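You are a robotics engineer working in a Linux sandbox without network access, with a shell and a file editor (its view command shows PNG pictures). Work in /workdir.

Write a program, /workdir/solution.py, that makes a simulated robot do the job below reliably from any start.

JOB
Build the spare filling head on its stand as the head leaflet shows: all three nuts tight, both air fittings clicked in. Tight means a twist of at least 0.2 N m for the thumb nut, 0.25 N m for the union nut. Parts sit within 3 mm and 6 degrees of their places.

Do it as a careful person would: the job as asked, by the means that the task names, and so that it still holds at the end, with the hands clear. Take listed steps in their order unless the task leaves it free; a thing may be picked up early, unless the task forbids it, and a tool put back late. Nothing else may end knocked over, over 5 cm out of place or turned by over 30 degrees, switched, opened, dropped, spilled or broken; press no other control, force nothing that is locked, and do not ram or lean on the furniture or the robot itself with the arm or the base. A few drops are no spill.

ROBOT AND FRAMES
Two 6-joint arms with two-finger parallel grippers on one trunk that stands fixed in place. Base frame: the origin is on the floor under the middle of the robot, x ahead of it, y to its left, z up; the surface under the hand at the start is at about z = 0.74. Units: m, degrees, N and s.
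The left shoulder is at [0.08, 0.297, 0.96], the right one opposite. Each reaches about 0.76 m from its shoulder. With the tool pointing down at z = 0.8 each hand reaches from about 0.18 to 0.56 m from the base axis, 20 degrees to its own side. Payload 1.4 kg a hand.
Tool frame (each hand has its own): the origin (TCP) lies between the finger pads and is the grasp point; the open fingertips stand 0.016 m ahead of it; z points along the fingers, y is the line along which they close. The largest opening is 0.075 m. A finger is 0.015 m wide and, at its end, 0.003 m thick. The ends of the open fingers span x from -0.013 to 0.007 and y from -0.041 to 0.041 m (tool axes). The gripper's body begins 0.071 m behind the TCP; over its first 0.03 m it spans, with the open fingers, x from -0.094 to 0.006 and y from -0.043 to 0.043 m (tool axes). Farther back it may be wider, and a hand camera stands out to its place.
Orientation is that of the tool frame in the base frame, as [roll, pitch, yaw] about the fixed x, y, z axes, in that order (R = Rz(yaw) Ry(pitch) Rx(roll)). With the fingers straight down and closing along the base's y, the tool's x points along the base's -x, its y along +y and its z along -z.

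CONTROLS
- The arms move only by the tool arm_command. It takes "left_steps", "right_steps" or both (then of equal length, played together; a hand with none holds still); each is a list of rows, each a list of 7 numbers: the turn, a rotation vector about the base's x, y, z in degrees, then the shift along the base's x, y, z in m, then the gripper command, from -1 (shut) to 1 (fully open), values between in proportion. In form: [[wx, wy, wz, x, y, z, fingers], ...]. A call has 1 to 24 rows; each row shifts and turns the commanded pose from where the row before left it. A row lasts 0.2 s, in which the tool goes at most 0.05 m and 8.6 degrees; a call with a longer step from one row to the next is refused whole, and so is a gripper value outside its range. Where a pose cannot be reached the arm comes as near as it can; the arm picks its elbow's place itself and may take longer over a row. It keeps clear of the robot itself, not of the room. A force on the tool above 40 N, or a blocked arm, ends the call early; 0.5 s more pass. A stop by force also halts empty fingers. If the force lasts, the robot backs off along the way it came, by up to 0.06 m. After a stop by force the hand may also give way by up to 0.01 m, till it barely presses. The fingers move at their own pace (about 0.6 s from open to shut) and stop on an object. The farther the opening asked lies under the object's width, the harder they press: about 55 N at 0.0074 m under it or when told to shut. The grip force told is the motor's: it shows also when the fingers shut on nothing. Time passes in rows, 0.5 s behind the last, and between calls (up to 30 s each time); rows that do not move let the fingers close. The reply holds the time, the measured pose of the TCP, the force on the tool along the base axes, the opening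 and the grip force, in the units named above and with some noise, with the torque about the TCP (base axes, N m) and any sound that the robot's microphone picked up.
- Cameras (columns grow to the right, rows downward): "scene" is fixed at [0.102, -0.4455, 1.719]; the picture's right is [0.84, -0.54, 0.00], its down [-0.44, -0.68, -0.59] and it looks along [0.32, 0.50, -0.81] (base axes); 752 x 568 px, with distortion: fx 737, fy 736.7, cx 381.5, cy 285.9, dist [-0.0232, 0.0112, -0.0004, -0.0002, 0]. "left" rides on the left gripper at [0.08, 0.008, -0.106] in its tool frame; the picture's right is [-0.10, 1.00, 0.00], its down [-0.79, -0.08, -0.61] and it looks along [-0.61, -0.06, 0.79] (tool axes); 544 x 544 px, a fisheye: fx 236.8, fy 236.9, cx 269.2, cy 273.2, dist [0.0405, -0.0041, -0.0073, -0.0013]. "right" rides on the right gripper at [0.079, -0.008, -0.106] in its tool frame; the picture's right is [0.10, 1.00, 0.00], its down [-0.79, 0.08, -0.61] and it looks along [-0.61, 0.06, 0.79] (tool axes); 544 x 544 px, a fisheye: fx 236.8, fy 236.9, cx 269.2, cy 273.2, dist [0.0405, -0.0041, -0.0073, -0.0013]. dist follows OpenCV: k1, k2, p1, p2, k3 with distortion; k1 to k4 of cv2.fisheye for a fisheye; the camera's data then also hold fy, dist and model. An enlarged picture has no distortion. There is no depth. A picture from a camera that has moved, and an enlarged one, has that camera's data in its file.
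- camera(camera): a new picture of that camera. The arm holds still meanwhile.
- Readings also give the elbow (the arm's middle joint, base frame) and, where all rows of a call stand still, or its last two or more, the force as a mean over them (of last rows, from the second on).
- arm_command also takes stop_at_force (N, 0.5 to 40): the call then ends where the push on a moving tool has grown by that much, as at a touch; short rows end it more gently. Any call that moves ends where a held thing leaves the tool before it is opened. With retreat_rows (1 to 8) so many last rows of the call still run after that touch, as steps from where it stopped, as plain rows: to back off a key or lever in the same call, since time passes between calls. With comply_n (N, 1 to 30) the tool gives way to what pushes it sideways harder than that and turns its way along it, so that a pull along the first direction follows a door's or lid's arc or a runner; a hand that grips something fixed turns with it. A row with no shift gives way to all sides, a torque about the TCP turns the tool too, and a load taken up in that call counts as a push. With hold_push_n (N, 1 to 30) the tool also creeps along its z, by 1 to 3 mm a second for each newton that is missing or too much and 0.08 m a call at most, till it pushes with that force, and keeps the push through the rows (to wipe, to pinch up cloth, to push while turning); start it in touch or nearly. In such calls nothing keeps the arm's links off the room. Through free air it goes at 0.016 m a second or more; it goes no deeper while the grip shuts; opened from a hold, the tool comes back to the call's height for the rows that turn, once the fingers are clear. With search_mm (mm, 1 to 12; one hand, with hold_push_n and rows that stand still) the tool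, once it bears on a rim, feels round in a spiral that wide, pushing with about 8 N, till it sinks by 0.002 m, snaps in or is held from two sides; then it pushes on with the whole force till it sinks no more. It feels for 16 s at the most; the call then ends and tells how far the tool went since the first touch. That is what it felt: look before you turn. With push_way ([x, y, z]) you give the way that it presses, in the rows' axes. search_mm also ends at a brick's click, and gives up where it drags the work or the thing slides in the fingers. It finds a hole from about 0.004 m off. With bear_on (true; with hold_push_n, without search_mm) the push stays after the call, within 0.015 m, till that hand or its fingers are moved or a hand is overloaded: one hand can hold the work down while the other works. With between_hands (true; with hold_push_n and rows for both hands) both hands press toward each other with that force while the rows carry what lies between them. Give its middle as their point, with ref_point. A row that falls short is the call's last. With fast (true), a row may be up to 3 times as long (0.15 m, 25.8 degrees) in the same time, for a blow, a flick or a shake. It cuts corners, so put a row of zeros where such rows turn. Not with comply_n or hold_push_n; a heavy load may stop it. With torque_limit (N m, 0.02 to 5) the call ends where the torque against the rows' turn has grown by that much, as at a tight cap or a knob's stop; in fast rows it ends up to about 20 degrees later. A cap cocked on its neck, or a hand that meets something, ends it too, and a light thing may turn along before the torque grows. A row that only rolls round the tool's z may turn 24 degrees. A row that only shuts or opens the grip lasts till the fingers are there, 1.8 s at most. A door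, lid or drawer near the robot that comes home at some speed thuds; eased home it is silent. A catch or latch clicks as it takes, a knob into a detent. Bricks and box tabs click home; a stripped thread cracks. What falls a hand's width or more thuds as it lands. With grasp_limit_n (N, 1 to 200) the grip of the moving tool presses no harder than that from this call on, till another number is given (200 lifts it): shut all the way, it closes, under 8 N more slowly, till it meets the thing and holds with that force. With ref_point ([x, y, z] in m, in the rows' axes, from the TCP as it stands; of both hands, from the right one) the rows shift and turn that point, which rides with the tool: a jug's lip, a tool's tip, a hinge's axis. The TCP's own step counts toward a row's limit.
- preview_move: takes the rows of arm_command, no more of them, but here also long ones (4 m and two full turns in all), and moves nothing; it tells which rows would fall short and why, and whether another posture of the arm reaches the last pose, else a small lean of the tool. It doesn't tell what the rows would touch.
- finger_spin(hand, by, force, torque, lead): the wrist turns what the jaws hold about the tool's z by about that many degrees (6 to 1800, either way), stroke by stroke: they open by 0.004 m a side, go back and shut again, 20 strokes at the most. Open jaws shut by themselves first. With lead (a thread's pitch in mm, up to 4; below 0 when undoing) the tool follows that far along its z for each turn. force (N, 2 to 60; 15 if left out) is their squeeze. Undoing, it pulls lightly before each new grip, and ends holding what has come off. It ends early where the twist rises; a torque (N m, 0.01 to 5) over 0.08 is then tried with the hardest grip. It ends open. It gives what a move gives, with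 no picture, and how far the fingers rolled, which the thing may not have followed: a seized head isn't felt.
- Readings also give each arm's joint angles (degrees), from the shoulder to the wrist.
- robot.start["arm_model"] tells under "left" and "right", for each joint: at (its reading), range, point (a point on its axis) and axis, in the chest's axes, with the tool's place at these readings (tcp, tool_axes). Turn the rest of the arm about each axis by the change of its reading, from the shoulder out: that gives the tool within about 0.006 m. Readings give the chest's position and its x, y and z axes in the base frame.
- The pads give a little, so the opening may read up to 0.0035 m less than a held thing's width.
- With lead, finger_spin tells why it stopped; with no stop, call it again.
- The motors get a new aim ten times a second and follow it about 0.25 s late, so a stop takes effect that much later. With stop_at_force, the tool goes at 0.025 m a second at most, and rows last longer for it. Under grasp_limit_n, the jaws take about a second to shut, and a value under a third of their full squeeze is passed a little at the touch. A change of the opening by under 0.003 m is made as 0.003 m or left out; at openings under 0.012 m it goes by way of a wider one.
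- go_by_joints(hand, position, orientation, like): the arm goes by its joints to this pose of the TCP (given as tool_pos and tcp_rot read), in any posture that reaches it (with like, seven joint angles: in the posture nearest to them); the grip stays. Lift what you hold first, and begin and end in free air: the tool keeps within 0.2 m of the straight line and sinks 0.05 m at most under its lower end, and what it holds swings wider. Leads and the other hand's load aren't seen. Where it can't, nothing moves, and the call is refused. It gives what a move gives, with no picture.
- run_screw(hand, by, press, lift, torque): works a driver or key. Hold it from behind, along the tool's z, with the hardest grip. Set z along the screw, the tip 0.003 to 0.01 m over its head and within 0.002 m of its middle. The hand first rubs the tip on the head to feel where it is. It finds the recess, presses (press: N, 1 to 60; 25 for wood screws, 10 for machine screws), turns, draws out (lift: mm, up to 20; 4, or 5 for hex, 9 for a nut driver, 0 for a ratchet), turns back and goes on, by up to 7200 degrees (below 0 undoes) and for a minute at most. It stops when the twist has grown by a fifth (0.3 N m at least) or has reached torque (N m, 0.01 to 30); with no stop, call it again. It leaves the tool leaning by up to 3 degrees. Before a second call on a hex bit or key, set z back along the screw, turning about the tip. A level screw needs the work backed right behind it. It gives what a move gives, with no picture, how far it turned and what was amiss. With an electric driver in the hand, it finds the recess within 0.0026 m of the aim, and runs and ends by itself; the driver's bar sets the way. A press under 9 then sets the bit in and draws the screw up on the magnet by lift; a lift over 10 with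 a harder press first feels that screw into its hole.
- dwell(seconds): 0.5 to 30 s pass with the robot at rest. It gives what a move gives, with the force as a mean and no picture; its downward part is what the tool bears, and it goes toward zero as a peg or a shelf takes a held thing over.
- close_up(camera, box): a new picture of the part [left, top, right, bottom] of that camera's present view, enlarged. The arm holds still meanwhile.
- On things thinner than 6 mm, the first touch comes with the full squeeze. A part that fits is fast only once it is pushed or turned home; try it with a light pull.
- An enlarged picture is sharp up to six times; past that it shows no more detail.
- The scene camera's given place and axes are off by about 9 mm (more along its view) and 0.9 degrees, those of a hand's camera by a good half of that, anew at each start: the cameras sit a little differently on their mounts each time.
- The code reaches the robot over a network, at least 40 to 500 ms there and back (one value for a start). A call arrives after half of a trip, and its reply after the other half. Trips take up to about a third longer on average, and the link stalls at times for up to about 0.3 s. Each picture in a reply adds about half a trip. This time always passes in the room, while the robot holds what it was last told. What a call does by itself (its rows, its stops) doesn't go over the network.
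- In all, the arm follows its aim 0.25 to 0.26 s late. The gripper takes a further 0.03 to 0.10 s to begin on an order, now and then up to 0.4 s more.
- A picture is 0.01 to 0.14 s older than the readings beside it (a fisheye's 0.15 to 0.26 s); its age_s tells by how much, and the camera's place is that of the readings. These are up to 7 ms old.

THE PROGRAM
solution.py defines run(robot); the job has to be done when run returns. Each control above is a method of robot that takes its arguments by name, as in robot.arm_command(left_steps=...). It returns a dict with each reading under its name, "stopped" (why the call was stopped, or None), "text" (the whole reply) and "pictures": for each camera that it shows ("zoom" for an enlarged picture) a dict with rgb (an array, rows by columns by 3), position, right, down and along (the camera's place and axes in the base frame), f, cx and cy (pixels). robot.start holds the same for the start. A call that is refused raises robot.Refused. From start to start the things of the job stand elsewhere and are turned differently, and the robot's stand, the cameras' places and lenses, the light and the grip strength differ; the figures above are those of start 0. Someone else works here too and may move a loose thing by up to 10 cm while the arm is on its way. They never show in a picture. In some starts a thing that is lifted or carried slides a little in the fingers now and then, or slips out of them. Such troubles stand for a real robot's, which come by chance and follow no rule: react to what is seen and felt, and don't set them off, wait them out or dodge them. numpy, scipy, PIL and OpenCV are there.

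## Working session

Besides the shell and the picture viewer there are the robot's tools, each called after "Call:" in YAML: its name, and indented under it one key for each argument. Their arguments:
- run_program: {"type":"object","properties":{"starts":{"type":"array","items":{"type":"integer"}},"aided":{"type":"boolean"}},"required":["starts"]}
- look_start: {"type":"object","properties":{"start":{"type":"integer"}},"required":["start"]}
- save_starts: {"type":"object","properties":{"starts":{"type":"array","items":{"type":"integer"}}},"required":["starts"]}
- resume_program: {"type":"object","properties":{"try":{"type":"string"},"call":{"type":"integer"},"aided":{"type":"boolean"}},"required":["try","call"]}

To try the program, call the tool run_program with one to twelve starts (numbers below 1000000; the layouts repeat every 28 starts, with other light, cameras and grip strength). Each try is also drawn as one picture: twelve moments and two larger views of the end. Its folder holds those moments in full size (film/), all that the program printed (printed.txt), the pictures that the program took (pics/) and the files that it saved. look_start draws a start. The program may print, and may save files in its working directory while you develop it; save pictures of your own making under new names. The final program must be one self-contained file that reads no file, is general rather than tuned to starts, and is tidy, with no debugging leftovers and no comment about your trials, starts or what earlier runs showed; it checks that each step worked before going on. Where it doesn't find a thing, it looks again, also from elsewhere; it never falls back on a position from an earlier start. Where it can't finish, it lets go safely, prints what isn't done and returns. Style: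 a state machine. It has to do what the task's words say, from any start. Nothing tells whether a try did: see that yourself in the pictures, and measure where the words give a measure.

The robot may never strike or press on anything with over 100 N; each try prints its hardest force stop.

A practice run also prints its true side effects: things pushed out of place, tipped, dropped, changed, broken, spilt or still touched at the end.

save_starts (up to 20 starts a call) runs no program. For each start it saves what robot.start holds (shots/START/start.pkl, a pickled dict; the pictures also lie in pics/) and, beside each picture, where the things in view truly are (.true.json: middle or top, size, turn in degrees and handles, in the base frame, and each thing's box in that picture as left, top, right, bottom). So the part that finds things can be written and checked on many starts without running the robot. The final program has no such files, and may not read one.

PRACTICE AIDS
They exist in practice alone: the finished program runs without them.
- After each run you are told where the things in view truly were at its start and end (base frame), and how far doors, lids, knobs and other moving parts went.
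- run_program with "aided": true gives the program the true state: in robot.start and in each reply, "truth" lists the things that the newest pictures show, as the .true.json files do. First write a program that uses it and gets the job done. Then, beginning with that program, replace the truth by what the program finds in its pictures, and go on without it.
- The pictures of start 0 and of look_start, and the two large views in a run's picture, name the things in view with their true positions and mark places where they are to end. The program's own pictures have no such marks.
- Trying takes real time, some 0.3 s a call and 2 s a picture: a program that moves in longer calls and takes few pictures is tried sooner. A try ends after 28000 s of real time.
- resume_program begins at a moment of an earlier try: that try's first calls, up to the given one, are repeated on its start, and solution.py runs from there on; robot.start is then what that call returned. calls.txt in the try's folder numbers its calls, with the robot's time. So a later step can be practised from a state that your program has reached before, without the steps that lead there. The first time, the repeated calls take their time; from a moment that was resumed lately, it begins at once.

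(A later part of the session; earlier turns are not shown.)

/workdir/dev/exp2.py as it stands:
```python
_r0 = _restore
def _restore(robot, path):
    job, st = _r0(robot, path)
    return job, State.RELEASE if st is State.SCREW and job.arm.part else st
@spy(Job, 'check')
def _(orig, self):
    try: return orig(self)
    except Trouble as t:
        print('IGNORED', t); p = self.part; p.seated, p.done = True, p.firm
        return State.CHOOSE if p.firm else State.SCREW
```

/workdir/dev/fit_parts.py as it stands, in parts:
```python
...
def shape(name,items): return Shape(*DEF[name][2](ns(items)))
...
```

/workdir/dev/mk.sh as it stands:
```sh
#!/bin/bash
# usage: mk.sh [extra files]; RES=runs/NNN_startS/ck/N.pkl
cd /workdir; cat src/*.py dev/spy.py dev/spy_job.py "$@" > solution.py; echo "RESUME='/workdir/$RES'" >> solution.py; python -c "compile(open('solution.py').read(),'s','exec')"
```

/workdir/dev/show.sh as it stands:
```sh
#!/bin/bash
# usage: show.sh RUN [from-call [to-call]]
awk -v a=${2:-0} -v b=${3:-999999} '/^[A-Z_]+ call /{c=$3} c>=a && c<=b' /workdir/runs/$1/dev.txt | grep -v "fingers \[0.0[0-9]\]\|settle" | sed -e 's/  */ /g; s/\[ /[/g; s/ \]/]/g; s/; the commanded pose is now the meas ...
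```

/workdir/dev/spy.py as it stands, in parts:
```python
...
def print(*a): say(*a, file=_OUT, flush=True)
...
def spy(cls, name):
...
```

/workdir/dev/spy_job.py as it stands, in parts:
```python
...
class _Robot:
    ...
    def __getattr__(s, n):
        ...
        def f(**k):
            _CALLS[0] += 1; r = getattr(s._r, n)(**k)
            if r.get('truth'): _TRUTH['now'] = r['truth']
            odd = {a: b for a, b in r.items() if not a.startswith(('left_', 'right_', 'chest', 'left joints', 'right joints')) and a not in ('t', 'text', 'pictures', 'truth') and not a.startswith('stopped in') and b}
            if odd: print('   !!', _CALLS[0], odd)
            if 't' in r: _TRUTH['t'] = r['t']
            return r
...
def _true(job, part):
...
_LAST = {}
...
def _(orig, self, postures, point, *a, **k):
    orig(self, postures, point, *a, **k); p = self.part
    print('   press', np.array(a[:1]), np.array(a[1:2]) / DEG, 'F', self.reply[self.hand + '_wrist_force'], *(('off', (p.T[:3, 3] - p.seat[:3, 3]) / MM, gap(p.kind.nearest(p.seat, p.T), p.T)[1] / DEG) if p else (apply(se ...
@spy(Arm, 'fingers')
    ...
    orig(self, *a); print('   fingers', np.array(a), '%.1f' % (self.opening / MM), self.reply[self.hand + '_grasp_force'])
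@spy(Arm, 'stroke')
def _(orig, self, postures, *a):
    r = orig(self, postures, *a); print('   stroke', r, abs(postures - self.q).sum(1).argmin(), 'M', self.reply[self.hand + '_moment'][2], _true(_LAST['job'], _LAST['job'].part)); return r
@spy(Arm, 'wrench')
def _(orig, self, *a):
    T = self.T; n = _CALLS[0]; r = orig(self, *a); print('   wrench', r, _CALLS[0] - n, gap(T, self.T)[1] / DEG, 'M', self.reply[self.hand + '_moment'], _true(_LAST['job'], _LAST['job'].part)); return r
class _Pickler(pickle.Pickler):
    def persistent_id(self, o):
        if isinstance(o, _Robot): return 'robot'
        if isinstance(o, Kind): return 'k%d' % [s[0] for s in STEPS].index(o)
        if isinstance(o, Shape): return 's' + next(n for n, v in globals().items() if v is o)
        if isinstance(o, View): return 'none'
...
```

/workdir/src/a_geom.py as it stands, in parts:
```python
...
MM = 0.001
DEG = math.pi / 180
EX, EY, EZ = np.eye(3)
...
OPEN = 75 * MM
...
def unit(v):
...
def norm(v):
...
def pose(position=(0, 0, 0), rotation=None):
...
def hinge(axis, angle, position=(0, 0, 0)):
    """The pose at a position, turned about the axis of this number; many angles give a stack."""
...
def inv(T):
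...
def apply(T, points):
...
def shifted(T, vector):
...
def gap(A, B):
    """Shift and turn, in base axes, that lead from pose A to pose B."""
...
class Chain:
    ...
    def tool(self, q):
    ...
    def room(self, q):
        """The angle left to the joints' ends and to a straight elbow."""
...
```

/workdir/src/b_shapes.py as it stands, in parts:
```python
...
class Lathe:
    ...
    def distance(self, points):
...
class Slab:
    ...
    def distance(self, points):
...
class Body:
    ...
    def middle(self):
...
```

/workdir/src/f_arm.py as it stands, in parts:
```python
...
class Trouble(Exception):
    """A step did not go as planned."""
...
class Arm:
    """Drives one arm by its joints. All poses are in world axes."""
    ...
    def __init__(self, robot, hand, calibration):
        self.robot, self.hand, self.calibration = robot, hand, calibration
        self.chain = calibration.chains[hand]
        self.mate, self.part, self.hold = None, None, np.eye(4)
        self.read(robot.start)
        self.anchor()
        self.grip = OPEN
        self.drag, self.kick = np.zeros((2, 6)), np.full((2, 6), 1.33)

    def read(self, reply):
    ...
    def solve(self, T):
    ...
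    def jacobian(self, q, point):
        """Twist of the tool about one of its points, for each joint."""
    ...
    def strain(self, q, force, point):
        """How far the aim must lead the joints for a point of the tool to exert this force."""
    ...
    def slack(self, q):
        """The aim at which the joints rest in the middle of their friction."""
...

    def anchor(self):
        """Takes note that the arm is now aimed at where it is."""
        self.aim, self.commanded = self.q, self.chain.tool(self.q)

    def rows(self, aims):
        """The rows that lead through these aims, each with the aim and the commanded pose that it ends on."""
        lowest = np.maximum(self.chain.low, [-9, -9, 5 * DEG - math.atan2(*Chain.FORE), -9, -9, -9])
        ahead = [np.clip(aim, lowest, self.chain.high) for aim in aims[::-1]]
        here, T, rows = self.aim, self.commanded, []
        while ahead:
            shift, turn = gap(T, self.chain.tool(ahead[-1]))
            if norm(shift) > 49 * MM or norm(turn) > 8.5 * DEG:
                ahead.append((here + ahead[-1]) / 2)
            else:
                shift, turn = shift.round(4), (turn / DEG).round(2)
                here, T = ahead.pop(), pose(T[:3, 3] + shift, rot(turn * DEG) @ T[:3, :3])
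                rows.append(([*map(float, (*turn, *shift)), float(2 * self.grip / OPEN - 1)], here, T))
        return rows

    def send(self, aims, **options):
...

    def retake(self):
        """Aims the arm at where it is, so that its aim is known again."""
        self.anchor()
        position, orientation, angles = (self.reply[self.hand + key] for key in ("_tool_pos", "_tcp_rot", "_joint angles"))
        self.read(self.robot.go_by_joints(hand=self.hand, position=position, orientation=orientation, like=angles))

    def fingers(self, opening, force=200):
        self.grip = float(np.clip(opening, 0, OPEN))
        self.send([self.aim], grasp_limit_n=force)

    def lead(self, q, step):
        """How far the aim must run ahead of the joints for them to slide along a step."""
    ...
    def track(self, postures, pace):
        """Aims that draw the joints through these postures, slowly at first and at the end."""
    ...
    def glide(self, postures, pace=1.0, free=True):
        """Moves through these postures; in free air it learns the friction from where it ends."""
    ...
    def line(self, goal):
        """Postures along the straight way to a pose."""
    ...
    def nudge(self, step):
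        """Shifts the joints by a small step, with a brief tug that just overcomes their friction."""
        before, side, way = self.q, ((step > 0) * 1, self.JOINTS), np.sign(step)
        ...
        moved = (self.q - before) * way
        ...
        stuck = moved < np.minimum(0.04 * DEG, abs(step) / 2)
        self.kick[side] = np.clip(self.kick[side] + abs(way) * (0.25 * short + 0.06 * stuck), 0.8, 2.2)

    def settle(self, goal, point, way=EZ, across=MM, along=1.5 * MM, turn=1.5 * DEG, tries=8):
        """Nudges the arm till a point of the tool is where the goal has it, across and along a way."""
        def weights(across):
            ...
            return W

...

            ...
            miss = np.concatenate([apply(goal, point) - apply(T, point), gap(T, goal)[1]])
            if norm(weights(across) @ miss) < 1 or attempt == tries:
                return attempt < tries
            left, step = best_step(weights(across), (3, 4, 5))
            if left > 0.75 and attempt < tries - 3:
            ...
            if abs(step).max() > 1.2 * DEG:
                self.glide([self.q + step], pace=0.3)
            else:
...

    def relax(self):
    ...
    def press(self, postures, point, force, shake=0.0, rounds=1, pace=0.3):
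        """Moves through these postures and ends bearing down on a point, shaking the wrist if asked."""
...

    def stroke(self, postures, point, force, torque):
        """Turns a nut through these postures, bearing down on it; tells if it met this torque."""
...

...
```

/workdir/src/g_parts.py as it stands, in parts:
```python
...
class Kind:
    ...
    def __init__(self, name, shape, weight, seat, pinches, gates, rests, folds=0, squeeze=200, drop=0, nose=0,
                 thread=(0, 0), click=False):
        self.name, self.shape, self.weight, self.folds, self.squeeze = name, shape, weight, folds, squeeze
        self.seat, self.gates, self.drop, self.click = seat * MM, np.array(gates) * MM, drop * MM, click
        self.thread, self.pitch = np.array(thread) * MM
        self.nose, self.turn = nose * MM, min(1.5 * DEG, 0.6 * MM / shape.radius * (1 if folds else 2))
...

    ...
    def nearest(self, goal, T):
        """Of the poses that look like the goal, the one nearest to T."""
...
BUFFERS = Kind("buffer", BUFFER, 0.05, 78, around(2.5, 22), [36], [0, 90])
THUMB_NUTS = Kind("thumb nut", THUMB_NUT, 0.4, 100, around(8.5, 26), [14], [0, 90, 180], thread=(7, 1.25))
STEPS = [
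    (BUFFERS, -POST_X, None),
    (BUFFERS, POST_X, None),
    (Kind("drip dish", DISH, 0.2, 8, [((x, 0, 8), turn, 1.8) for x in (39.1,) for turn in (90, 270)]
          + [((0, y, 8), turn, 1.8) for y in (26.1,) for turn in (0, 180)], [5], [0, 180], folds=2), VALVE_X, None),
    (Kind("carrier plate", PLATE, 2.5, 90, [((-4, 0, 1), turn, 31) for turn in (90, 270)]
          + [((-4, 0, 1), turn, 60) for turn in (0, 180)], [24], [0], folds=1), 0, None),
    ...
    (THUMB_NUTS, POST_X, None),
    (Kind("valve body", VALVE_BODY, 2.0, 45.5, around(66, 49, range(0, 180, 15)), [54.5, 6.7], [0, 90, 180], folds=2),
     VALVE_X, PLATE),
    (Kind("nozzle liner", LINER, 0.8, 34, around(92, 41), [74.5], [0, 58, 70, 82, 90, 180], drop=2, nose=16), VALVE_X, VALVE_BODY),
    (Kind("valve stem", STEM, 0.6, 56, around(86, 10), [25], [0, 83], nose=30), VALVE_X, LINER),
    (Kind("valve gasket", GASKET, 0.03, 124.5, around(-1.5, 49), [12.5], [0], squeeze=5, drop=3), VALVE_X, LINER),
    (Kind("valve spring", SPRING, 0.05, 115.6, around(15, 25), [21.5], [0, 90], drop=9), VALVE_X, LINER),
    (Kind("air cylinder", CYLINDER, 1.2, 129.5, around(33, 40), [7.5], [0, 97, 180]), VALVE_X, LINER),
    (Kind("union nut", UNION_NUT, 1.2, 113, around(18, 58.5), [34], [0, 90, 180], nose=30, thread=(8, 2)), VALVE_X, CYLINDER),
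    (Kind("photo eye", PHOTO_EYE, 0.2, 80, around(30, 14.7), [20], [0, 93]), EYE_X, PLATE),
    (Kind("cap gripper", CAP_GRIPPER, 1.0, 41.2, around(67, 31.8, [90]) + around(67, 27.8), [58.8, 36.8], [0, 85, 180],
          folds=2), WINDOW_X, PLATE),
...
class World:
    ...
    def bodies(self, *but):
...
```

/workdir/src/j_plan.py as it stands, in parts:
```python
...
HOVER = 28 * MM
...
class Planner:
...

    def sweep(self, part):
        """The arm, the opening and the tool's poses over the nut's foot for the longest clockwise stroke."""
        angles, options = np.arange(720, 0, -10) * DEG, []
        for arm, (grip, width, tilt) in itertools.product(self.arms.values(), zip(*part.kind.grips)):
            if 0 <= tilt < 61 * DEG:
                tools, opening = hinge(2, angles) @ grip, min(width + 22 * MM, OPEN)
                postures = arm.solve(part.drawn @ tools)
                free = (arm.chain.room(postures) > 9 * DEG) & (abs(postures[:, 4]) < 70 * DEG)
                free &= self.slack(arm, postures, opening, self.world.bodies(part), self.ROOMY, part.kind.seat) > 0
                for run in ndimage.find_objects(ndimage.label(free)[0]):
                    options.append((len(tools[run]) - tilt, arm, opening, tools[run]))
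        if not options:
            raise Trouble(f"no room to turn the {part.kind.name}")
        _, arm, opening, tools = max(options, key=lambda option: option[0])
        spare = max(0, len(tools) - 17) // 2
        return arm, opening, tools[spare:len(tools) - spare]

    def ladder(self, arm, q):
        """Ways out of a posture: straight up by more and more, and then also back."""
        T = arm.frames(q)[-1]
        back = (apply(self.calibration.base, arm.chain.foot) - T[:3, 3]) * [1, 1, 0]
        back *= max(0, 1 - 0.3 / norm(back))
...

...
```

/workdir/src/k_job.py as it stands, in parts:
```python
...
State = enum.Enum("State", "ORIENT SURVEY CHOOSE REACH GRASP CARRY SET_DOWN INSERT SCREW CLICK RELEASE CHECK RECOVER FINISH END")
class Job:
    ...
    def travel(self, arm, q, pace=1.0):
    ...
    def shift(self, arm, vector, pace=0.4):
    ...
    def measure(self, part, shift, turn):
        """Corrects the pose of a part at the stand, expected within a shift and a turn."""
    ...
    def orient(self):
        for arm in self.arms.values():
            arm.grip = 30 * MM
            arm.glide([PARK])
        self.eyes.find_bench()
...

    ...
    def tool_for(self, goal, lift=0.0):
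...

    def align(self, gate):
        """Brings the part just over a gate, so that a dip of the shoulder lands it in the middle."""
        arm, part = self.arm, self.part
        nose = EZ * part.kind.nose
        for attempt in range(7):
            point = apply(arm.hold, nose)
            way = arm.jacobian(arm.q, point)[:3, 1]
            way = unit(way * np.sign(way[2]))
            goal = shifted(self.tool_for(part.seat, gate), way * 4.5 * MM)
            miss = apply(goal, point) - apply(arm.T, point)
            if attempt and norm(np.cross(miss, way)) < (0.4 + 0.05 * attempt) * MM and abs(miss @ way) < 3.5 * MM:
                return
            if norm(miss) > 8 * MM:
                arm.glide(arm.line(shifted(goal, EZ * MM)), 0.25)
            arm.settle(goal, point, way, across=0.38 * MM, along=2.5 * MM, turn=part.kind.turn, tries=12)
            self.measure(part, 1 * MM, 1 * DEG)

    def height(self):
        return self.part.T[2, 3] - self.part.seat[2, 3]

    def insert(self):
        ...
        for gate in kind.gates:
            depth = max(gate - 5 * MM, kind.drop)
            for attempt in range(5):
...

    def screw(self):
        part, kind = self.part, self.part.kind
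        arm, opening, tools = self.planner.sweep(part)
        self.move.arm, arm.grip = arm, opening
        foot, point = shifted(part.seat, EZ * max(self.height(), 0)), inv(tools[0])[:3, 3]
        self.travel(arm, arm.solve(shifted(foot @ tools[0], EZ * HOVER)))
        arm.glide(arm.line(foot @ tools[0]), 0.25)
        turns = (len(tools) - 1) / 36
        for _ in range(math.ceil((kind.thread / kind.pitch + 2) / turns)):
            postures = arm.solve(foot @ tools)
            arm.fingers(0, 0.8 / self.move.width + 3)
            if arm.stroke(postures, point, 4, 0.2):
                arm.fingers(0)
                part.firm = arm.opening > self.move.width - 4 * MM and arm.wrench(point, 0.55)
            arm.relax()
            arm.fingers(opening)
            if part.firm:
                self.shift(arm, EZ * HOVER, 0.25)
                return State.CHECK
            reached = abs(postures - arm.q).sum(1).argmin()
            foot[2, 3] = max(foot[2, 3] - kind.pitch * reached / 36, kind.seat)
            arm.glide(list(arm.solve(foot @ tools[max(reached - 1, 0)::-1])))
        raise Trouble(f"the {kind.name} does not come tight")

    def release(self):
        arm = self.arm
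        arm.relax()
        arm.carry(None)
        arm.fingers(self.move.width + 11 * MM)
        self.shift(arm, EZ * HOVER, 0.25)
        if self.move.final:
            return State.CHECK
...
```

```bash
cd /workdir && python - <<'EOF'
p='src/f_arm.py'; s=open(p).read()
a=s.index('    def stroke(self')
s=s[:a]+'''    def stroke(self, postures, point, force, pace, **options):
        """Turns a nut through these postures, bearing down on it; gives the torque met at the end."""
        self.send([aim + self.strain(aim, -EZ * force, point) for aim in self.track(postures[1:], pace)], **options)
        way = np.linalg.solve(self.jacobian(self.q, point), [0, 0, 0, 0, 0, -1])
        return self.STIFFNESS * (self.aim - self.slack(self.q) - self.lead(self.q, way)) @ way
'''
a=s.index('    def anchor(self'); b=s.index('    def rows(self')
s=s[:a]+s[b:]
a=s.index('    def retake(self'); b=s.index('    def fingers(self')
s=s[:a]+'''    def retake(self):
        """Aims the arm at where it is, so that its aim is known."""
        position, orientation, angles = (self.reply[self.hand + key] for key in ("_tool_pos", "_tcp_rot", "_joint angles"))
        self.aim = self.q
        self.commanded = pose(position, Rotation.from_euler("xyz", orientation, degrees=True).as_matrix())
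        self.read(self.robot.go_by_joints(hand=self.hand, position=position, orientation=orientation, like=angles))

'''+s[b:]
s=s.replace('''        self.anchor()
        self.grip = OPEN
''','''        self.aim, self.commanded, self.grip = self.q, self.chain.tool(self.q), OPEN
''')
s=s.replace("(0.25 * short + 0.06 * stuck), 0.8, 2.2)","(0.25 * short + 0.06 * stuck), 0.9, 1.8)")
s=s.replace('''    def settle(self, goal, point, way=EZ, across=MM, along=1.5 * MM, turn=1.5 * DEG, tries=8):
        """Nudges the arm till a point of the tool is where the goal has it, across and along a way."""''','''    def settle(self, goal, point, way=EZ, across=MM, along=1.5 * MM, turn=1.5 * DEG, tries=8, sink=np.inf):
        """Nudges the arm till a point of the tool is where the goal has it, or has sunk too far under that."""''')
s=s.replace('''            if norm(weights(across) @ miss) < 1 or attempt == tries:
                return attempt < tries
''','''            if norm(weights(across) @ miss) < 1:
                return True
            if attempt == tries or miss[2] > sink:
                return False
''')
s=s.replace("self.glide([self.q + step], pace=0.3)","self.glide([self.q + step], pace=0.3, free=False)")
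open(p,'w').write(s)

p='src/j_plan.py'; s=open(p).read()
a=s.index('    def sweep(self'); b=s.index('    def ladder(self')
s=s[:a]+'''    def sweep(self, part):
        """The best stroke round a nut: arm, opening, the tool's poses over its foot, and the easiest one's index."""
        angles, options = np.arange(720, 0, -10) * DEG, []
        for arm, (grip, width, tilt) in itertools.product(self.arms.values(), zip(*part.kind.grips)):
            if 0 <= tilt < 61 * DEG:
                tools, opening = hinge(2, angles) @ grip, min(width + 22 * MM, OPEN)
                postures = arm.solve(part.drawn @ tools)
                friction = abs(np.gradient(postures, 10 * DEG, axis=0)) @ (Arm.STIFFNESS * Arm.DRAG[0])
                free = (arm.chain.room(postures) > 9 * DEG) & (abs(postures[:, 4]) < 65 * DEG) & (friction < 2.5)
                free &= self.slack(arm, postures, opening, self.world.bodies(part), self.ROOMY, part.kind.seat) > 0
                for run in ndimage.find_objects(ndimage.label(free)[0]):
                    spare = max(0, len(tools[run]) - 17) // 2
                    run = slice(run[0].start + spare, run[0].stop - spare)
                    if len(tools[run]) > 5:
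                        merit = len(tools[run]) - 4 * friction[run].mean() - 4 * friction[run].min()
                        options.append((merit, arm, opening, tools[run], 3 + friction[run][3:].argmin()))
        if not options:
            raise Trouble(f"no room to turn the {part.kind.name}")
        return max(options, key=lambda option: option[0])[1:]

'''+s[b:]
open(p,'w').write(s)

p='src/k_job.py'; s=open(p).read()
a=s.index('    def screw(self'); b=s.index('    def release(self')
s=s[:a]+'''    def screw(self):
        """Runs a nut down in long strokes, and proves it in short ones with a grip that slips at a safe torque."""
        part, kind, move = self.part, self.part.kind, self.move
        arm, opening, tools, easiest = self.planner.sweep(part)
        move.arm, arm.grip = arm, opening
        point, left, resisted = inv(tools[0])[:3, 3], self.height(), False
        self.travel(arm, arm.solve(shifted(part.seat @ tools[0], EZ * (left + HOVER))))
        arm.glide(arm.line(shifted(part.seat @ tools[0], EZ * left)), 0.25)
        while not part.firm:
            if left < -2 * kind.pitch:
                raise Trouble(f"the {kind.name} does not come tight")
            proving = resisted or left < -kind.pitch
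            first, last = (easiest - 3, easiest) if proving else (0, len(tools) - 1)
            postures = arm.solve(shifted(part.seat, EZ * max(left, 0)) @ tools)
            at = abs(postures - arm.q).sum(1).argmin()
            if at != first:
                arm.glide(list(postures[np.linspace(at, first, abs(at - first) + 1, dtype=int)[1:]]))
            arm.fingers(0, (0.85 + 0.5 * (left < -1.3 * kind.pitch)) / move.width + 3)
            try:
                limit = {} if proving else {"torque_limit": 0.2}
                torque = arm.stroke(postures[first:last + 1], point, 4, 0.4 if proving else 1, **limit)
                part.firm, resisted = proving and torque > kind.torque + 0.12, proving and torque > 0.15
            except Stop:
                resisted = True
            left -= kind.pitch * max(abs(postures - arm.q).sum(1).argmin() - first, 2) / 36
            arm.relax()
            arm.fingers(opening)
        self.shift(arm, EZ * HOVER, 0.25)
        return State.CHECK

'''+s[b:]
a=s.index('    def align(self'); b=s.index('    def height(self')
s=s[:a]+'''    def align(self, gate):
        """Brings the part just over a gate, so that a dip of the shoulder lands it in the middle."""
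        arm, part = self.arm, self.part
        nose, over = EZ * part.kind.nose, 5 * MM
        for attempt in range(6):
            point = apply(arm.hold, nose)
            way = arm.jacobian(arm.q, point)[:3, 1]
            way = unit(way * np.sign(way[2]))
            goal = shifted(self.tool_for(part.seat, gate), way * over)
            miss = apply(goal, point) - apply(arm.T, point)
            if attempt and norm(np.cross(miss, way)) < (0.55 + 0.1 * attempt) * MM and abs(miss @ way) < 4 * MM:
                return
            if norm(miss) > 8 * MM or miss[2] > over - MM:
                arm.glide(arm.line(shifted(goal, EZ * 2 * MM)), 0.25, free=miss[2] < 0)
            arm.settle(goal, point, way, 0.45 * MM, 2.5 * MM, part.kind.turn, tries=10, sink=over - 0.5 * MM)
            self.measure(part, 1 * MM, 1 * DEG)

'''+s[b:]
s=s.replace('''            arm.grip = 30 * MM
''','''            arm.retake()
            arm.grip = 30 * MM
''')
open(p,'w').write(s)

p='src/g_parts.py'; s=open(p).read()
s=s.replace("thread=(0, 0), click","thread=(0, 0), torque=0, click").replace("        self.thread, self.pitch = np.array(thread) * MM","        (self.thread, self.pitch), self.torque = np.array(thread) * MM, torque")
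s=s.replace("thread=(7, 1.25))","thread=(7, 1.25), torque=0.2)").replace("thread=(8, 2))","thread=(8, 2), torque=0.25)")
s=s.replace("PLATE, 2.5,","PLATE, 3.2,").replace("VALVE_BODY, 2.0,","VALVE_BODY, 3.5,")
open(p,'w').write(s)
p='dev/spy_job.py'; s=open(p).read()
a=s.index("@spy(Arm, 'stroke')"); b=s.index('class _Pickler')
s=s[:a]+'''@spy(Arm, 'stroke')
def _(orig, self, postures, *a, **k):
    r = np.nan
    try: r = orig(self, postures, *a, **k); return r
    finally: print('   stroke %s %.2f' % (self.hand[0], r), '%d/%d' % (abs(postures - self.q).sum(1).argmin(), len(postures) - 1), 'M', self.reply[self.hand + '_moment'][2], _true(_LAST['job'], _LAST['job'].part).split(']')[-1])
'''+s[b:]
s=s.replace("not a.startswith('stopped in')","not a.startswith(('stopped in', 'stops so'))")
open(p,'w').write(s)
EOF
cat > dev/t.py <<'EOF'
from lib import *
rng=np.random.default_rng(0)
for k,_,_ in STEPS[1:]:
    P=rng.uniform(k.shape.low,k.shape.high,(100000,3)); ins=np.zeros(len(P),bool)
    for so in k.shape.solids:
        if isinstance(so,Lathe):
            p=P-so.at; rz=np.stack([np.hypot(p[:,0],p[:,1]),p[:,2]],1)*1e4; im=np.zeros((1200,400),np.uint8); cv2.fillPoly(im,[np.rint(so.profile*1e4).astype(np.int32)],1)
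            ins|=im[rz[:,1].astype(int).clip(0,1199),rz[:,0].astype(int).clip(0,399)]>0
        else: ins|=so.distance(P)<0
    v=ins.mean()*np.prod(k.shape.high-k.shape.low)*1e6
    print(k.name,'%.1f cm3  steel %.2f alu %.2f'%(v,v*7.9*.00981,v*2.7*.00981),k.weight, (P[ins].mean(0)/MM).round(1))
EOF
python dev/t.py
```

```text
buffer 3.9 cm3  steel 0.30 alu 0.10 0.05 [ 0. -0.  6.]
drip dish 15.8 cm3  steel 1.22 alu 0.42 0.2 [0.2 0.  5.1]
carrier plate 125.1 cm3  steel 9.70 alu 3.31 3.2 [-1.4  0.   5. ]
thumb nut 6.8 cm3  steel 0.53 alu 0.18 0.4 [ 0.  -0.  12.3]
thumb nut 6.9 cm3  steel 0.53 alu 0.18 0.4 [ 0.   0.  12.3]
valve body 49.7 cm3  steel 3.85 alu 1.32 3.5 [ 0.1  0.1 38.9]
nozzle liner 63.0 cm3  steel 4.89 alu 1.67 0.8 [-0.   0.  52.9]
valve stem 14.2 cm3  steel 1.10 alu 0.38 0.6 [ 0.  -0.  39.2]
valve gasket 2.5 cm3  steel 0.19 alu 0.07 0.03 [-0.1 -0.2  2.5]
valve spring 3.8 cm3  steel 0.30 alu 0.10 0.05 [ 0.   0.  12.7]
air cylinder 55.6 cm3  steel 4.31 alu 1.47 1.2 [-0.1 -0.  25.8]
union nut 26.6 cm3  steel 2.06 alu 0.70 1.2 [-0.1  0.2 17.9]
photo eye 6.9 cm3  steel 0.54 alu 0.18 0.2 [ 0.   0.  25.1]
cap gripper 64.2 cm3  steel 4.97 alu 1.70 1.0 [-0.  -0.  44.6]
black air fitting 3.1 cm3  steel 0.24 alu 0.08 0.05 [ 0.   0.  18.2]
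blue air fitting 4.2 cm3  steel 0.33 alu 0.11 0.05 [-0.   0.  17.9]
```

```bash
cd /workdir && python - <<'EOF'
p='src/g_parts.py'; s=open(p).read()
for a,b in (("THUMB_NUT, 0.4,","THUMB_NUT, 0.55,"),("LINER, 0.8,","LINER, 1.1,"),("STEM, 0.6,","STEM, 1.0,"),("CYLINDER, 1.2,","CYLINDER, 1.5,"),("UNION_NUT, 1.2,","UNION_NUT, 2.0,"),("CAP_GRIPPER, 1.0,","CAP_GRIPPER, 1.4,")): s=s.replace(a,b)
open(p,'w').write(s)
p='src/k_job.py'; s=open(p).read()
s=s.replace("depth = max(gate - 5 * MM, kind.drop)","depth = max(gate - (3.7 if kind.click else 5) * MM, kind.drop)")
s=s.replace('''    def release(self):''','''    def click(self):
        arm, part = self.arm, self.part
        for force in (12, 20, 28, 34):
            arm.press([arm.solve(shifted(arm.T, -EZ * max(self.height(), MM)))], arm.hold[:3, 3], force, 0.5 * DEG)
            part.firm = "click" in arm.reply["text"]
            arm.relax()
            self.measure(part, 1.5 * MM, 2 * DEG)
            if part.firm:
                return State.RELEASE
        raise Trouble(f"the {part.kind.name} does not click in")

    def release(self):''')
open(p,'w').write(s)
p='dev/spy_job.py'; s=open(p).read()
s=s.replace("gap(p.kind.nearest(p.seat, p.T), p.T)[1] / DEG) if p else","gap(p.kind.nearest(p.seat, p.T), p.T)[1] / DEG, _true(None, p)) if p else")
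open(p,'w').write(s)
open('dev/exp2.py','w').write('''@spy(Job, 'check')
def _(orig, self):
    try: return orig(self)
    except Trouble as t:
        print('IGNORED', t); p = self.part; p.seated, p.done = True, p.firm
        return State.CHOOSE if p.firm else State.SCREW
''')
EOF
dev/mk.sh dev/exp1.py dev/exp2.py
```

```text
(no output)
```

Call:
run_program:
  starts: [0,3,10]
  aided: true

```text
start 0: the program ran to its end; ended at 94 s after 89 calls; force stops 0; side effects: head buffer is still touched; picture: runs/018_start0/film.png
truly, at the start (base frame, m): drip dish middle [0.557, -0.096, 0.749], turned 171.0 degrees; buffer middle [0.402, 0.273, 0.746], turned -84.0 degrees; buffer middle [0.493, 0.273, 0.746], turned 1.0 degrees; carrier plate middle [0.313, 0.089, 0.748], turned -92.0 degrees; valve body middle [0.429, -0.318, 0.779], turned 57.0 degrees; nozzle liner middle [0.53, 0.497, 0.791], turned -167.0 degrees; valve stem middle [0.285, 0.477, 0.789], turned -171.0 degrees; valve spring middle [0.448, -0.021, 0.753], turned -109.0 degrees; valve gasket middle [0.355, -0.17, 0.75], turned -90.0 degrees; air cylinder middle [0.547, -0.222, 0.764], turned 103.0 degrees; cap gripper middle [0.585, 0.17, 0.78], turned -110.0 degrees; photo eye middle [0.382, 0.212, 0.763], turned -123.0 degrees; thumb nut middle [0.42, 0.085, 0.75], turned -170.0 degrees; thumb nut middle [0.436, 0.173, 0.75], turned -118.0 degrees; union nut middle [0.621, -0.345, 0.757], turned -31.0 degrees; blue air fitting middle [0.431, 0.22, 0.748], turned -166.0 degrees
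truly, at the end (base frame, m): drip dish middle [0.557, -0.096, 0.749], turned 171.0 degrees; buffer middle [0.192, 0.297, 0.994], turned -77.0 degrees; buffer middle [0.493, 0.273, 0.746], turned 1.0 degrees; carrier plate middle [0.313, 0.089, 0.748], turned -92.0 degrees; valve body middle [0.429, -0.318, 0.779], turned 57.0 degrees; nozzle liner middle [0.53, 0.497, 0.791], turned -167.0 degrees; valve stem middle [0.285, 0.477, 0.789], turned -171.0 degrees; valve spring middle [0.448, -0.021, 0.753], turned -109.0 degrees; valve gasket middle [0.355, -0.17, 0.75], turned -90.0 degrees; air cylinder middle [0.547, -0.222, 0.764], turned 103.0 degrees; cap gripper middle [0.585, 0.17, 0.78], turned -110.0 degrees; photo eye middle [0.382, 0.212, 0.763], turned -123.0 degrees; thumb nut middle [0.42, 0.085, 0.75], turned -170.0 degrees; thumb nut middle [0.436, 0.173, 0.75], turned -118.0 degrees; union nut middle [0.621, -0.345, 0.757], turned -31.0 degrees; blue air fitting middle [0.431, 0.22, 0.748], turned -166.0 degrees
done 0 troubles 1 cpu 5

start 3: the program ran to its end; ended at 500 s after 313 calls; force stops 0; side effects: head nut on the floor; picture: runs/018_start3/film.png
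truly, at the start (base frame, m): drip dish middle [0.406, -0.171, 0.749], turned 102.0 degrees; buffer middle [0.382, 0.273, 0.746], turned 81.0 degrees; buffer middle [0.351, -0.083, 0.746], turned 70.0 degrees; carrier plate middle [0.247, 0.159, 0.748], turned -89.0 degrees; valve body middle [0.541, -0.265, 0.779], turned 11.0 degrees; nozzle liner middle [0.645, 0.401, 0.791], turned -176.0 degrees; valve stem middle [0.567, 0.078, 0.789], turned -77.0 degrees; valve spring middle [0.385, 0.0, 0.753], turned -174.0 degrees; valve gasket middle [0.305, -0.17, 0.75], turned -90.0 degrees; air cylinder middle [0.543, -0.085, 0.764], turned 99.0 degrees; cap gripper middle [0.528, 0.287, 0.78], turned 114.0 degrees; photo eye middle [0.326, 0.266, 0.763], turned -176.0 degrees; thumb nut middle [0.546, 0.168, 0.75], turned -167.0 degrees; thumb nut middle [0.41, -0.282, 0.75], turned -107.0 degrees; union nut middle [0.451, -0.063, 0.757], turned -82.0 degrees; blue air fitting middle [0.369, 0.076, 0.748], turned -21.0 degrees
truly, at the end (base frame, m): drip dish middle [0.465, 0.086, 0.757], turned 90.0 degrees; buffer middle [0.465, 0.234, 0.824], turned 75.0 degrees; carrier plate middle [0.465, 0.121, 0.838], turned -90.0 degrees; valve body middle [0.541, -0.265, 0.779], turned 11.0 degrees; nozzle liner middle [0.645, 0.401, 0.791], turned -176.0 degrees; valve stem middle [0.567, 0.078, 0.789], turned -77.0 degrees; valve spring middle [0.385, 0.0, 0.753], turned -174.0 degrees; valve gasket middle [0.305, -0.17, 0.75], turned -90.0 degrees; air cylinder middle [0.543, -0.085, 0.764], turned 99.0 degrees; cap gripper middle [0.528, 0.287, 0.78], turned 114.0 degrees; photo eye middle [0.326, 0.266, 0.763], turned -176.0 degrees; thumb nut middle [0.41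, -0.282, 0.75], turned -107.0 degrees; union nut middle [0.451, -0.063, 0.757], turned -82.0 degrees; blue air fitting middle [0.369, 0.076, 0.748], turned -21.0 degrees; black air fitting middle [0.497, 0.173, 0.755], turned -117.0 degrees
   ~~~~~~~^^^^^^^
  File "solution.py", line 1684, in run
    state = getattr(self, state.name.lower())()
  File "solution.py", line 2019, in <lambda>
    setattr(cls, name, lambda self, *a, **k: f(orig, self, *a, **k))
                                             ~^^^^^^^^^^^^^^^^^^^^^
  File "solution.py", line 2121, in _
    return orig(self)
  File "solution.py", line 1985, in recover
    arm, part = self.arm, self.part
                ^^^^^^^^
  File "solution.py", line 1692, in arm
    return self.move.arm
           ^^^^^^^^^^^^^
AttributeError: 'NoneType' object has no attribute 'arm'

done 4 troubles 13 cpu 26

start 10: the program ran to its end; ended at 93 s after 85 calls; force stops 0; side effects: head buffer is still touched; picture: runs/018_start10/film.png
truly, at the start (base frame, m): drip dish middle [0.47, -0.422, 0.749], turned -132.0 degrees; buffer middle [0.337, 0.381, 0.746], turned 5.0 degrees; buffer middle [0.442, 0.102, 0.746], turned 91.0 degrees; carrier plate middle [0.326, 0.056, 0.748], turned -96.0 degrees; valve body middle [0.472, -0.201, 0.779], turned 100.0 degrees; nozzle liner middle [0.544, 0.173, 0.791], turned 96.0 degrees; valve stem middle [0.575, 0.026, 0.789], turned 139.0 degrees; valve spring middle [0.408, -0.342, 0.753], turned -68.0 degrees; valve gasket middle [0.355, -0.27, 0.75], turned -90.0 degrees; air cylinder middle [0.56, -0.281, 0.764], turned 89.0 degrees; cap gripper middle [0.737, 0.284, 0.78], turned -100.0 degrees; photo eye middle [0.615, 0.137, 0.763],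 turned 57.0 degrees; thumb nut middle [0.571, -0.221, 0.75], turned 110.0 degrees; thumb nut middle [0.289, -0.363, 0.75], turned 56.0 degrees; union nut middle [0.326, -0.161, 0.757], turned 167.0 degrees; black air fitting middle [0.437, 0.053, 0.747], turned -45.0 degrees
truly, at the end (base frame, m): drip dish middle [0.47, -0.422, 0.749], turned -132.0 degrees; buffer middle [0.192, 0.298, 0.992], turned -14.0 degrees; buffer middle [0.442, 0.102, 0.746], turned 91.0 degrees; carrier plate middle [0.326, 0.056, 0.748], turned -96.0 degrees; valve body middle [0.472, -0.201, 0.779], turned 100.0 degrees; nozzle liner middle [0.544, 0.173, 0.791], turned 96.0 degrees; valve stem middle [0.575, 0.026, 0.789], turned 139.0 degrees; valve spring middle [0.408, -0.342, 0.753], turned -68.0 degrees; valve gasket middle [0.355, -0.27, 0.75], turned -90.0 degrees; air cylinder middle [0.56, -0.281, 0.764], turned 89.0 degrees; cap gripper middle [0.737, 0.284, 0.78], turned -100.0 degrees; photo eye middle [0.615, 0.137, 0.763], turned 57.0 degrees; thumb nut middle [0.571, -0.221, 0.75], turned 110.0 degrees; thumb nut middle [0.289, -0.363, 0.75], turned 56.0 degrees; union nut middle [0.326, -0.161, 0.757], turned 167.0 degrees; blue air fitting middle [0.599, 0.242, 0.748], turned 53.0 degrees
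done 0 troubles 1 cpu 4
```

```bash
cd /workdir; dev/show.sh 018_start0 | tail -4 | head -2;  dev/show.sh 018_start10 | tail -4 | head -2; dev/show.sh 018_start3 | grep -v "^CHOOSE\|^CARRY\|^GRASP\|^RELEASE\|^CHECK\|^INSERT call\|eye_on" | head -64
```

```text
 measure #3 l 0.68/472 0.2|r 0.71/615 2.4|s 0.67/845 0.4 sup 0.29/169 moved [2.1 5.2 -4.1] [-0.3 1.1 0.3] off [-2.9 -0.2 45.6] [-0.3 0.1 -0.] true-est [-0.1 -1.8 0.4] tilt 1 yaw -89 foot 124
INSERT: the buffer is not seen where it should be
 fingers [0 200] 17.3 52.0
GRASP: the fingers are 17 mm apart on the buffer
ORIENT call 0 t None cpu 0
SURVEY call 69 t 82.8 cpu 3
found {'name': 'buffer', 'centre': [0.382, 0.273, 0.746], 'size': [0.022, 0.022, 0.012], 'yaw': 81.0, 'tilt': 0, 'foot_top_z': [0.74, 0.752]}
found {'name': 'buffer', 'centre': [0.351, -0.083, 0.746], 'size': [0.022, 0.022, 0.012], 'yaw': 70.0, 'tilt': 0, 'foot_top_z': [0.74, 0.752]}
found {'name': 'drip dish', 'centre': [0.406, -0.171, 0.749], 'size': [0.08, 0.054, 0.018], 'yaw': 102.0, 'tilt': 0, 'foot_top_z': [0.74, 0.758]}
found {'name': 'carrier plate', 'centre': [0.247, 0.159, 0.748], 'size': [0.26, 0.06, 0.017], 'yaw': -89.0, 'tilt': 0, 'foot_top_z': [0.74, 0.757]}
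found {'name': 'thumb nut', 'centre': [0.546, 0.168, 0.7], 'size': [0.026, 0.026, 0.0], 'yaw': -167.0, 'tilt': 0, 'foot_top_z': [0.74, 0.7]}
found {'name': 'thumb nut', 'centre': [0.41, -0.282, 0.7], 'size': [0.026, 0.026, 0.0], 'yaw': -107.0, 'tilt': 0, 'foot_top_z': [0.74, 0.7]}
found {'name': 'valve body', 'centre': [0.541, -0.265, 0.779], 'size': [0.077, 0.056, 0.079], 'yaw': 11.0, 'tilt': 0, 'foot_top_z': [0.74, 0.819]}
found {'name': 'nozzle liner', 'centre': [0.645, 0.401, 0.791], 'size': [0.041, 0.041, 0.103], 'yaw': -176.0, 'tilt': 0, 'foot_top_z': [0.74, 0.843]}
found {'name': 'valve stem', 'centre': [0.567, 0.078, 0.789], 'size': [0.029, 0.029, 0.098], 'yaw': -77.0, 'tilt': 0, 'foot_top_z': [0.74, 0.838]}
found {'name': 'valve gasket', 'centre': [0.305, -0.17, 0.7], 'size': [0.049, 0.049, 0.005], 'yaw': -90.0, 'tilt': 0, 'foot_top_z': [0.748, 0.753]}
found {'name': 'valve spring', 'centre': [0.385, 0.0, 0.753], 'size': [0.025, 0.025, 0.026], 'yaw': -174.0, 'tilt': 0, 'foot_top_z': [0.74, 0.766]}
found {'name': 'air cylinder', 'centre': [0.543, -0.085, 0.764], 'size': [0.049, 0.049, 0.048], 'yaw': 99.0, 'tilt': 0, 'foot_top_z': [0.74, 0.788]}
found {'name': 'union nut', 'centre': [0.451, -0.063, 0.757], 'size': [0.059, 0.059, 0.034], 'yaw': -82.0, 'tilt': 0, 'foot_top_z': [0.74, 0.774]}
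found {'name': 'photo eye', 'centre': [0.326, 0.266, 0.763], 'size': [0.017, 0.017, 0.046], 'yaw': -176.0, 'tilt': 0, 'foot_top_z': [0.74, 0.786]}
found {'name': 'cap gripper', 'centre': [0.528, 0.287, 0.7], 'size': [0.042, 0.038, 0.0], 'yaw': 114.0, 'tilt': 0, 'foot_top_z': [0.74, 0.8]}
found {'name': 'blue air fitting', 'centre': [0.369, 0.076, 0.748], 'size': [0.016, 0.016, 0.031], 'yaw': -21.0, 'tilt': 91, 'foot_top_z': [0.74, 0.756]}
REACH call 72 t 82.8 cpu 4 buffer left final cost 0.3 tilt 20
 fingers [0 200] 17.9 55.3
 measure #3 l 0.68/448 1.6|r 0.74/706 2.7|s 0.69/1616 0.9 sup 0.42/214 moved [-1.3 -0.0 2.3] [-1.9 2.3 0.2] off [-2.7 -0.5 49.0] [-1.9 2.5 0.] true-est [0.5 0.3 -1.1] tilt 1 yaw 76 foot 126
 measure #4 l 0.63/461 1.0|r 0.73/739 2.0|s 0.68/1566 0.8 sup 0.49/223 moved [-0.0 -0.4 -0.6] [1.2 0.8 -0.0] off [0.0 0.9 40.5] [0.9 0.8 0.] true-est [1.9 0.2 -0.6] tilt 3 yaw 76 foot 117
 press [1] [0.] F [-5.9, 1.5, 4.2] off [-0.4 -0.4 34.2] [0.1 0.9 -0.] true-est [1.3 0.5 0.7] tilt 2 yaw 76 foot 113
 press [3] [0.6] F [-2.4, 0.2, 0.2] off [-0.4 -1.2 27.3] [-1.3 1.4 0.] true-est [1.3 1.1 0.6] tilt 2 yaw 76 foot 105
 press [2] [0.] F [1.3, 0.1, 7.7] off [-1.9 -0.3 -0.9] [-0.3 0.1 0.] true-est [2.9 0.3 1.] tilt 3 yaw 76 foot 77
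 measure #5 l 0.58/597 1.1|r 0.75/1096 1.5|s 0.66/1511 1.1 sup 0.56/286 moved [0.7 0.5 -0.3] [0.0 0.0 0.] off [0.7 0.5 -0.3] [0.0 0.0 0.] true-est [0.2 -0.5 0.3] tilt 0 yaw 75 foot 78
REACH call 101 t 128.1 cpu 6 buffer right final cost 0.3 tilt 20
 fingers [0 200] 17.9 55.1
 measure #8 l 0.48/343 1.6|r 0.74/581 3.1 sup 0.53/149 moved [2.1 2.4 3.6] [-0.4 -1.2 -0.0] off [0.8 3.9 65.4] [0.9 -0.1 -0.] true-est [-0.9 -0.8 -0.4] tilt 2 yaw 75 foot 142
 measure #9 l 0.51/405 1.4|r 0.67/731 1.2 sup 0.52/154 moved [-0.0 -0.4 -1.0] [0.1 -0.3 -0.] off [-0.3 0.4 39.8] [0.4 -0.2 0.] true-est [-1.6 -0.4 0.1] tilt 1 yaw 75 foot 117
 press [1] [0.] F [-2.8, -2.6, 4.2] off [0.3 -0.6 35.1] [-0.0 -0.6 -0.] true-est [-1.2 -0.4 0.9] tilt 1 yaw 75 foot 113
 press [3] [0.6] F [-4.3, -3.7, 6.3] off [0.8 -0.3 34.3] [-0.1 -0.7 0.] true-est [-1.7 -0.7 1.6] tilt 1 yaw 75 foot 113
 press [5] [1.6] F [0.2, 0.5, 3.0] off [1.0 -1.9 15.5] [-1.1 -1.5 -0.] true-est [0.1 1.8 0.5] tilt 1 yaw 74 foot 94
 press [2] [0.] F [1.7, 2.7, 1.1] off [1.6 0.3 0.3] [0.0 0.1 0.] true-est [-1.6 -1.3 -0.3] tilt 1 yaw 74 foot 78
 measure #10 l 0.65/593 1.5|r 0.63/947 1.0|s 0.75/681 0.8 sup 0.66/256 moved [-0.3 -0.6 -0.0] [-0.6 -0.2 0.] off [-0.3 -0.6 -0.0] [-0.6 -0.2 -0.] true-est [0.3 -0.4 0.1] tilt 0 yaw 74 foot 78
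REACH call 128 t 176.6 cpu 10 drip dish right final cost 1.6 tilt 35
 fingers [0 200] 2.0 55.2
 measure #13 l 0.67/478 0.6|r 0.61/408 4.1|s 0.61/1265 1.4 sup 0.50/498 moved [3.2 1.9 -1.0] [1.3 0.8 0.1] off [3.2 0.8 12.2] [0.8 0.6 0.7] true-est [-0.4 -0.7 -1.2] tilt 0 yaw 90 foot 19
 measure #14 l 0.66/453 0.9|r 0.62/505 2.8|s 0.61/1268 1.3 sup 0.46/632 moved [-0.4 -0.4 -0.4] [-1.3 -0.0 -0.1] off [-1.8 0.7 9.3] [-1.3 0.2 -0.0] true-est [-0.2 -0.9 -0.4] tilt 1 yaw 90 foot 17
 press [1] [0.] F [-4.8, -6.5, 2.8] off [0.2 -1.2 2.8] [-1.7 -0.3 -0.0] true-est [-1.2 -0.1 1.2] tilt 1 yaw 90 foot 11
 press [3] [0.6] F [-3.8, -5.0, 5.7] off [0.1 -0.5 -0.2] [-1.7 -0.3 -0.1] true-est [-1.1 0.3 1.2] tilt 1 yaw 90 foot 8
 measure #15 l 0.63/519 0.8|r 0.69/645 2.0|s 0.64/1371 1.6 sup 0.61/667 moved [-0.4 -0.3 -0.1] [-0.1 -0.4 -0.9] off [-0.3 -0.3 -0.1] [-0.1 -0.4 -0.9] true-est [-0.6 0.3 0.1] tilt 0 yaw 90 foot 8
REACH call 160 t 234.8 cpu 15 carrier plate left final cost 1.3 tilt 10
 fingers [0 200] 59.6 54.9
 measure #18 l 0.62/67 1.5|r 0.65/488 4.5|s 0.59/1010 1.2 sup 0.64/969 moved [1.1 -0.8 -0.6] [0.3 -0.3 -0.0] off [4.1 -1.1 33.9] [0.1 -0.4 0.3] true-est [0.9 0.1 -0.3] tilt 0 yaw -90 foot 123
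 measure #19 l 0.57/65 0.6|r 0.63/664 2.7|s 0.59/995 1.3 sup 0.61/1053 moved [-1.7 0.7 -0.0] [-0.1 -0.0 0.1] off [-1.2 1.9 28.5] [-0.2 -0.1 0.1] true-est [0.3 -0. 0.1] tilt 0 yaw -90 foot 118
 measure #20 l 0.60/67 1.0|r 0.66/489 3.6|s 0.59/996 1.3 sup 0.66/970 moved [0.5 -0.1 0.0] [0.1 0.0 -0.0] off [1.0 0.9 28.7] [-0.0 0.0 -0.0] true-est [1. 0.1 -0.1] tilt 0 yaw -90 foot 118
 press [1] [0.] F [-4.1, 2.2, -2.8] off [-0.2 -1.8 15.5] [-1.5 0.8 -0.1] true-est [0.1 0.6 1.1] tilt 2 yaw -90 foot 103
 press [2] [0.] F [6.9, -4.1, 0.6] off [-1.4 0.5 0.3] [0.1 -0.1 0.2] true-est [0.5 -0.5 -0.7] tilt 0 yaw -90 foot 90
 measure #21 l 0.54/146 0.6|r 0.64/488 3.1|s 0.64/1006 1.8 sup 0.66/1123 moved [-1.0 -0.2 0.2] [0.1 -0.1 -0.] off [-1.0 -0.2 0.2] [0.1 -0.1 -0.] true-est [0. 0.3 -0.6] tilt 0 yaw -90 foot 90
REACH call 200 t 298.4 cpu 18 thumb nut left final cost 0.1 tilt 10
REACH: the thumb nut is not where it was
RECOVER call 202 t 305.2 cpu 18
SURVEY call 204 t 312.4 cpu 18
found {'name': 'thumb nut', 'centre': [0.546, 0.168, 0.7], 'size': [0.026, 0.026, 0.0], 'yaw': -167.0, 'tilt': 0, 'foot_top_z': [0.74, 0.7]}
found {'name': 'black air fitting', 'centre': [0.497, 0.173, 0.755], 'size': [0.014, 0.014, 0.031], 'yaw': -117.0, 'tilt': 91, 'foot_top_z': [0.746, 0.764]}
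REACH call 207 t 312.4 cpu 18 thumb nut left final cost 0.1 tilt 10
REACH: the thumb nut is not where it was
RECOVER call 210 t 320.4 cpu 18
SURVEY call 212 t 327.4 cpu 18
found {'name': 'thumb nut', 'centre': [0.546, 0.168, 0.7], 'size': [0.026, 0.026, 0.0], 'yaw': -167.0, 'tilt': 0, 'foot_top_z': [0.74, 0.7]}
REACH call 215 t 327.4 cpu 19 thumb nut left final cost 0.1 tilt 10
REACH: the thumb nut is not where it was
RECOVER call 218 t 335.4 cpu 19
```

```bash
cd /workdir && sed -i 's/grep -v "fingers/grep -v "^found\\|fingers/' dev/show.sh; dev/show.sh 018_start3 200 | grep -v "^CHOOSE\|^SURVEY\|^RECOVER\|^REACH:" | cut -c1-150 | tail -32
```

```text
 fingers [0 200] 24.9 54.7
CARRY call 289 t 460.5 cpu 23
 !! 290 {'stopped': 'stopped in row 6 (left hand): the held thing left the tool'}
CARRY: the left arm stopped in row 6 (left hand): the held thing left the tool
REACH call 295 t 469.5 cpu 23 thumb nut left final cost 1.5 tilt 40
 eye_on #33 True sup 0.37/197 [2.4 1.1 1.3] [-0.1 -0.1 -3.2] true-est [-2.4 -1.1 -1.4] tilt 54 yaw 180 foot -8
GRASP call 297 t 476.4 cpu 24
 eye_on #34 False sup 0.00/0 [0. 0. 0.] [0. 0. 0.] true-est [-2.4 -1.1 -1.4] tilt 54 yaw 180 foot -8
 fingers [0 200] 12.3 55.0
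GRASP: the fingers are 12 mm apart on the thumb nut
REACH call 307 t 491.2 cpu 24 thumb nut left final cost 2.0 tilt 60
 !! 308 {'heard': 'thud, thud, thud, thud'}
 eye_on #35 False sup 0.30/245 [2.6 4.2 0.0] [0.6 -0.0 0.7] true-est [584. 210. -226.] tilt 0 yaw -107 foot 0
Traceback (most recent call last):
 File "solution.py", line 2152, in run
 try: job.run(state)
 ~~~~~~~^^^^^^^
 File "solution.py", line 1684, in run
 state = getattr(self, state.name.lower())()
 File "solution.py", line 2019, in <lambda>
 setattr(cls, name, lambda self, *a, **k: f(orig, self, *a, **k))
 ~^^^^^^^^^^^^^^^^^^^^^
 File "solution.py", line 2121, in _
 return orig(self)
 File "solution.py", line 1985, in recover
 arm, part = self.arm, self.part
 ^^^^^^^^
 File "solution.py", line 1692, in arm
 return self.move.arm
 ^^^^^^^^^^^^^
AttributeError: 'NoneType' object has no attribute 'arm'
```

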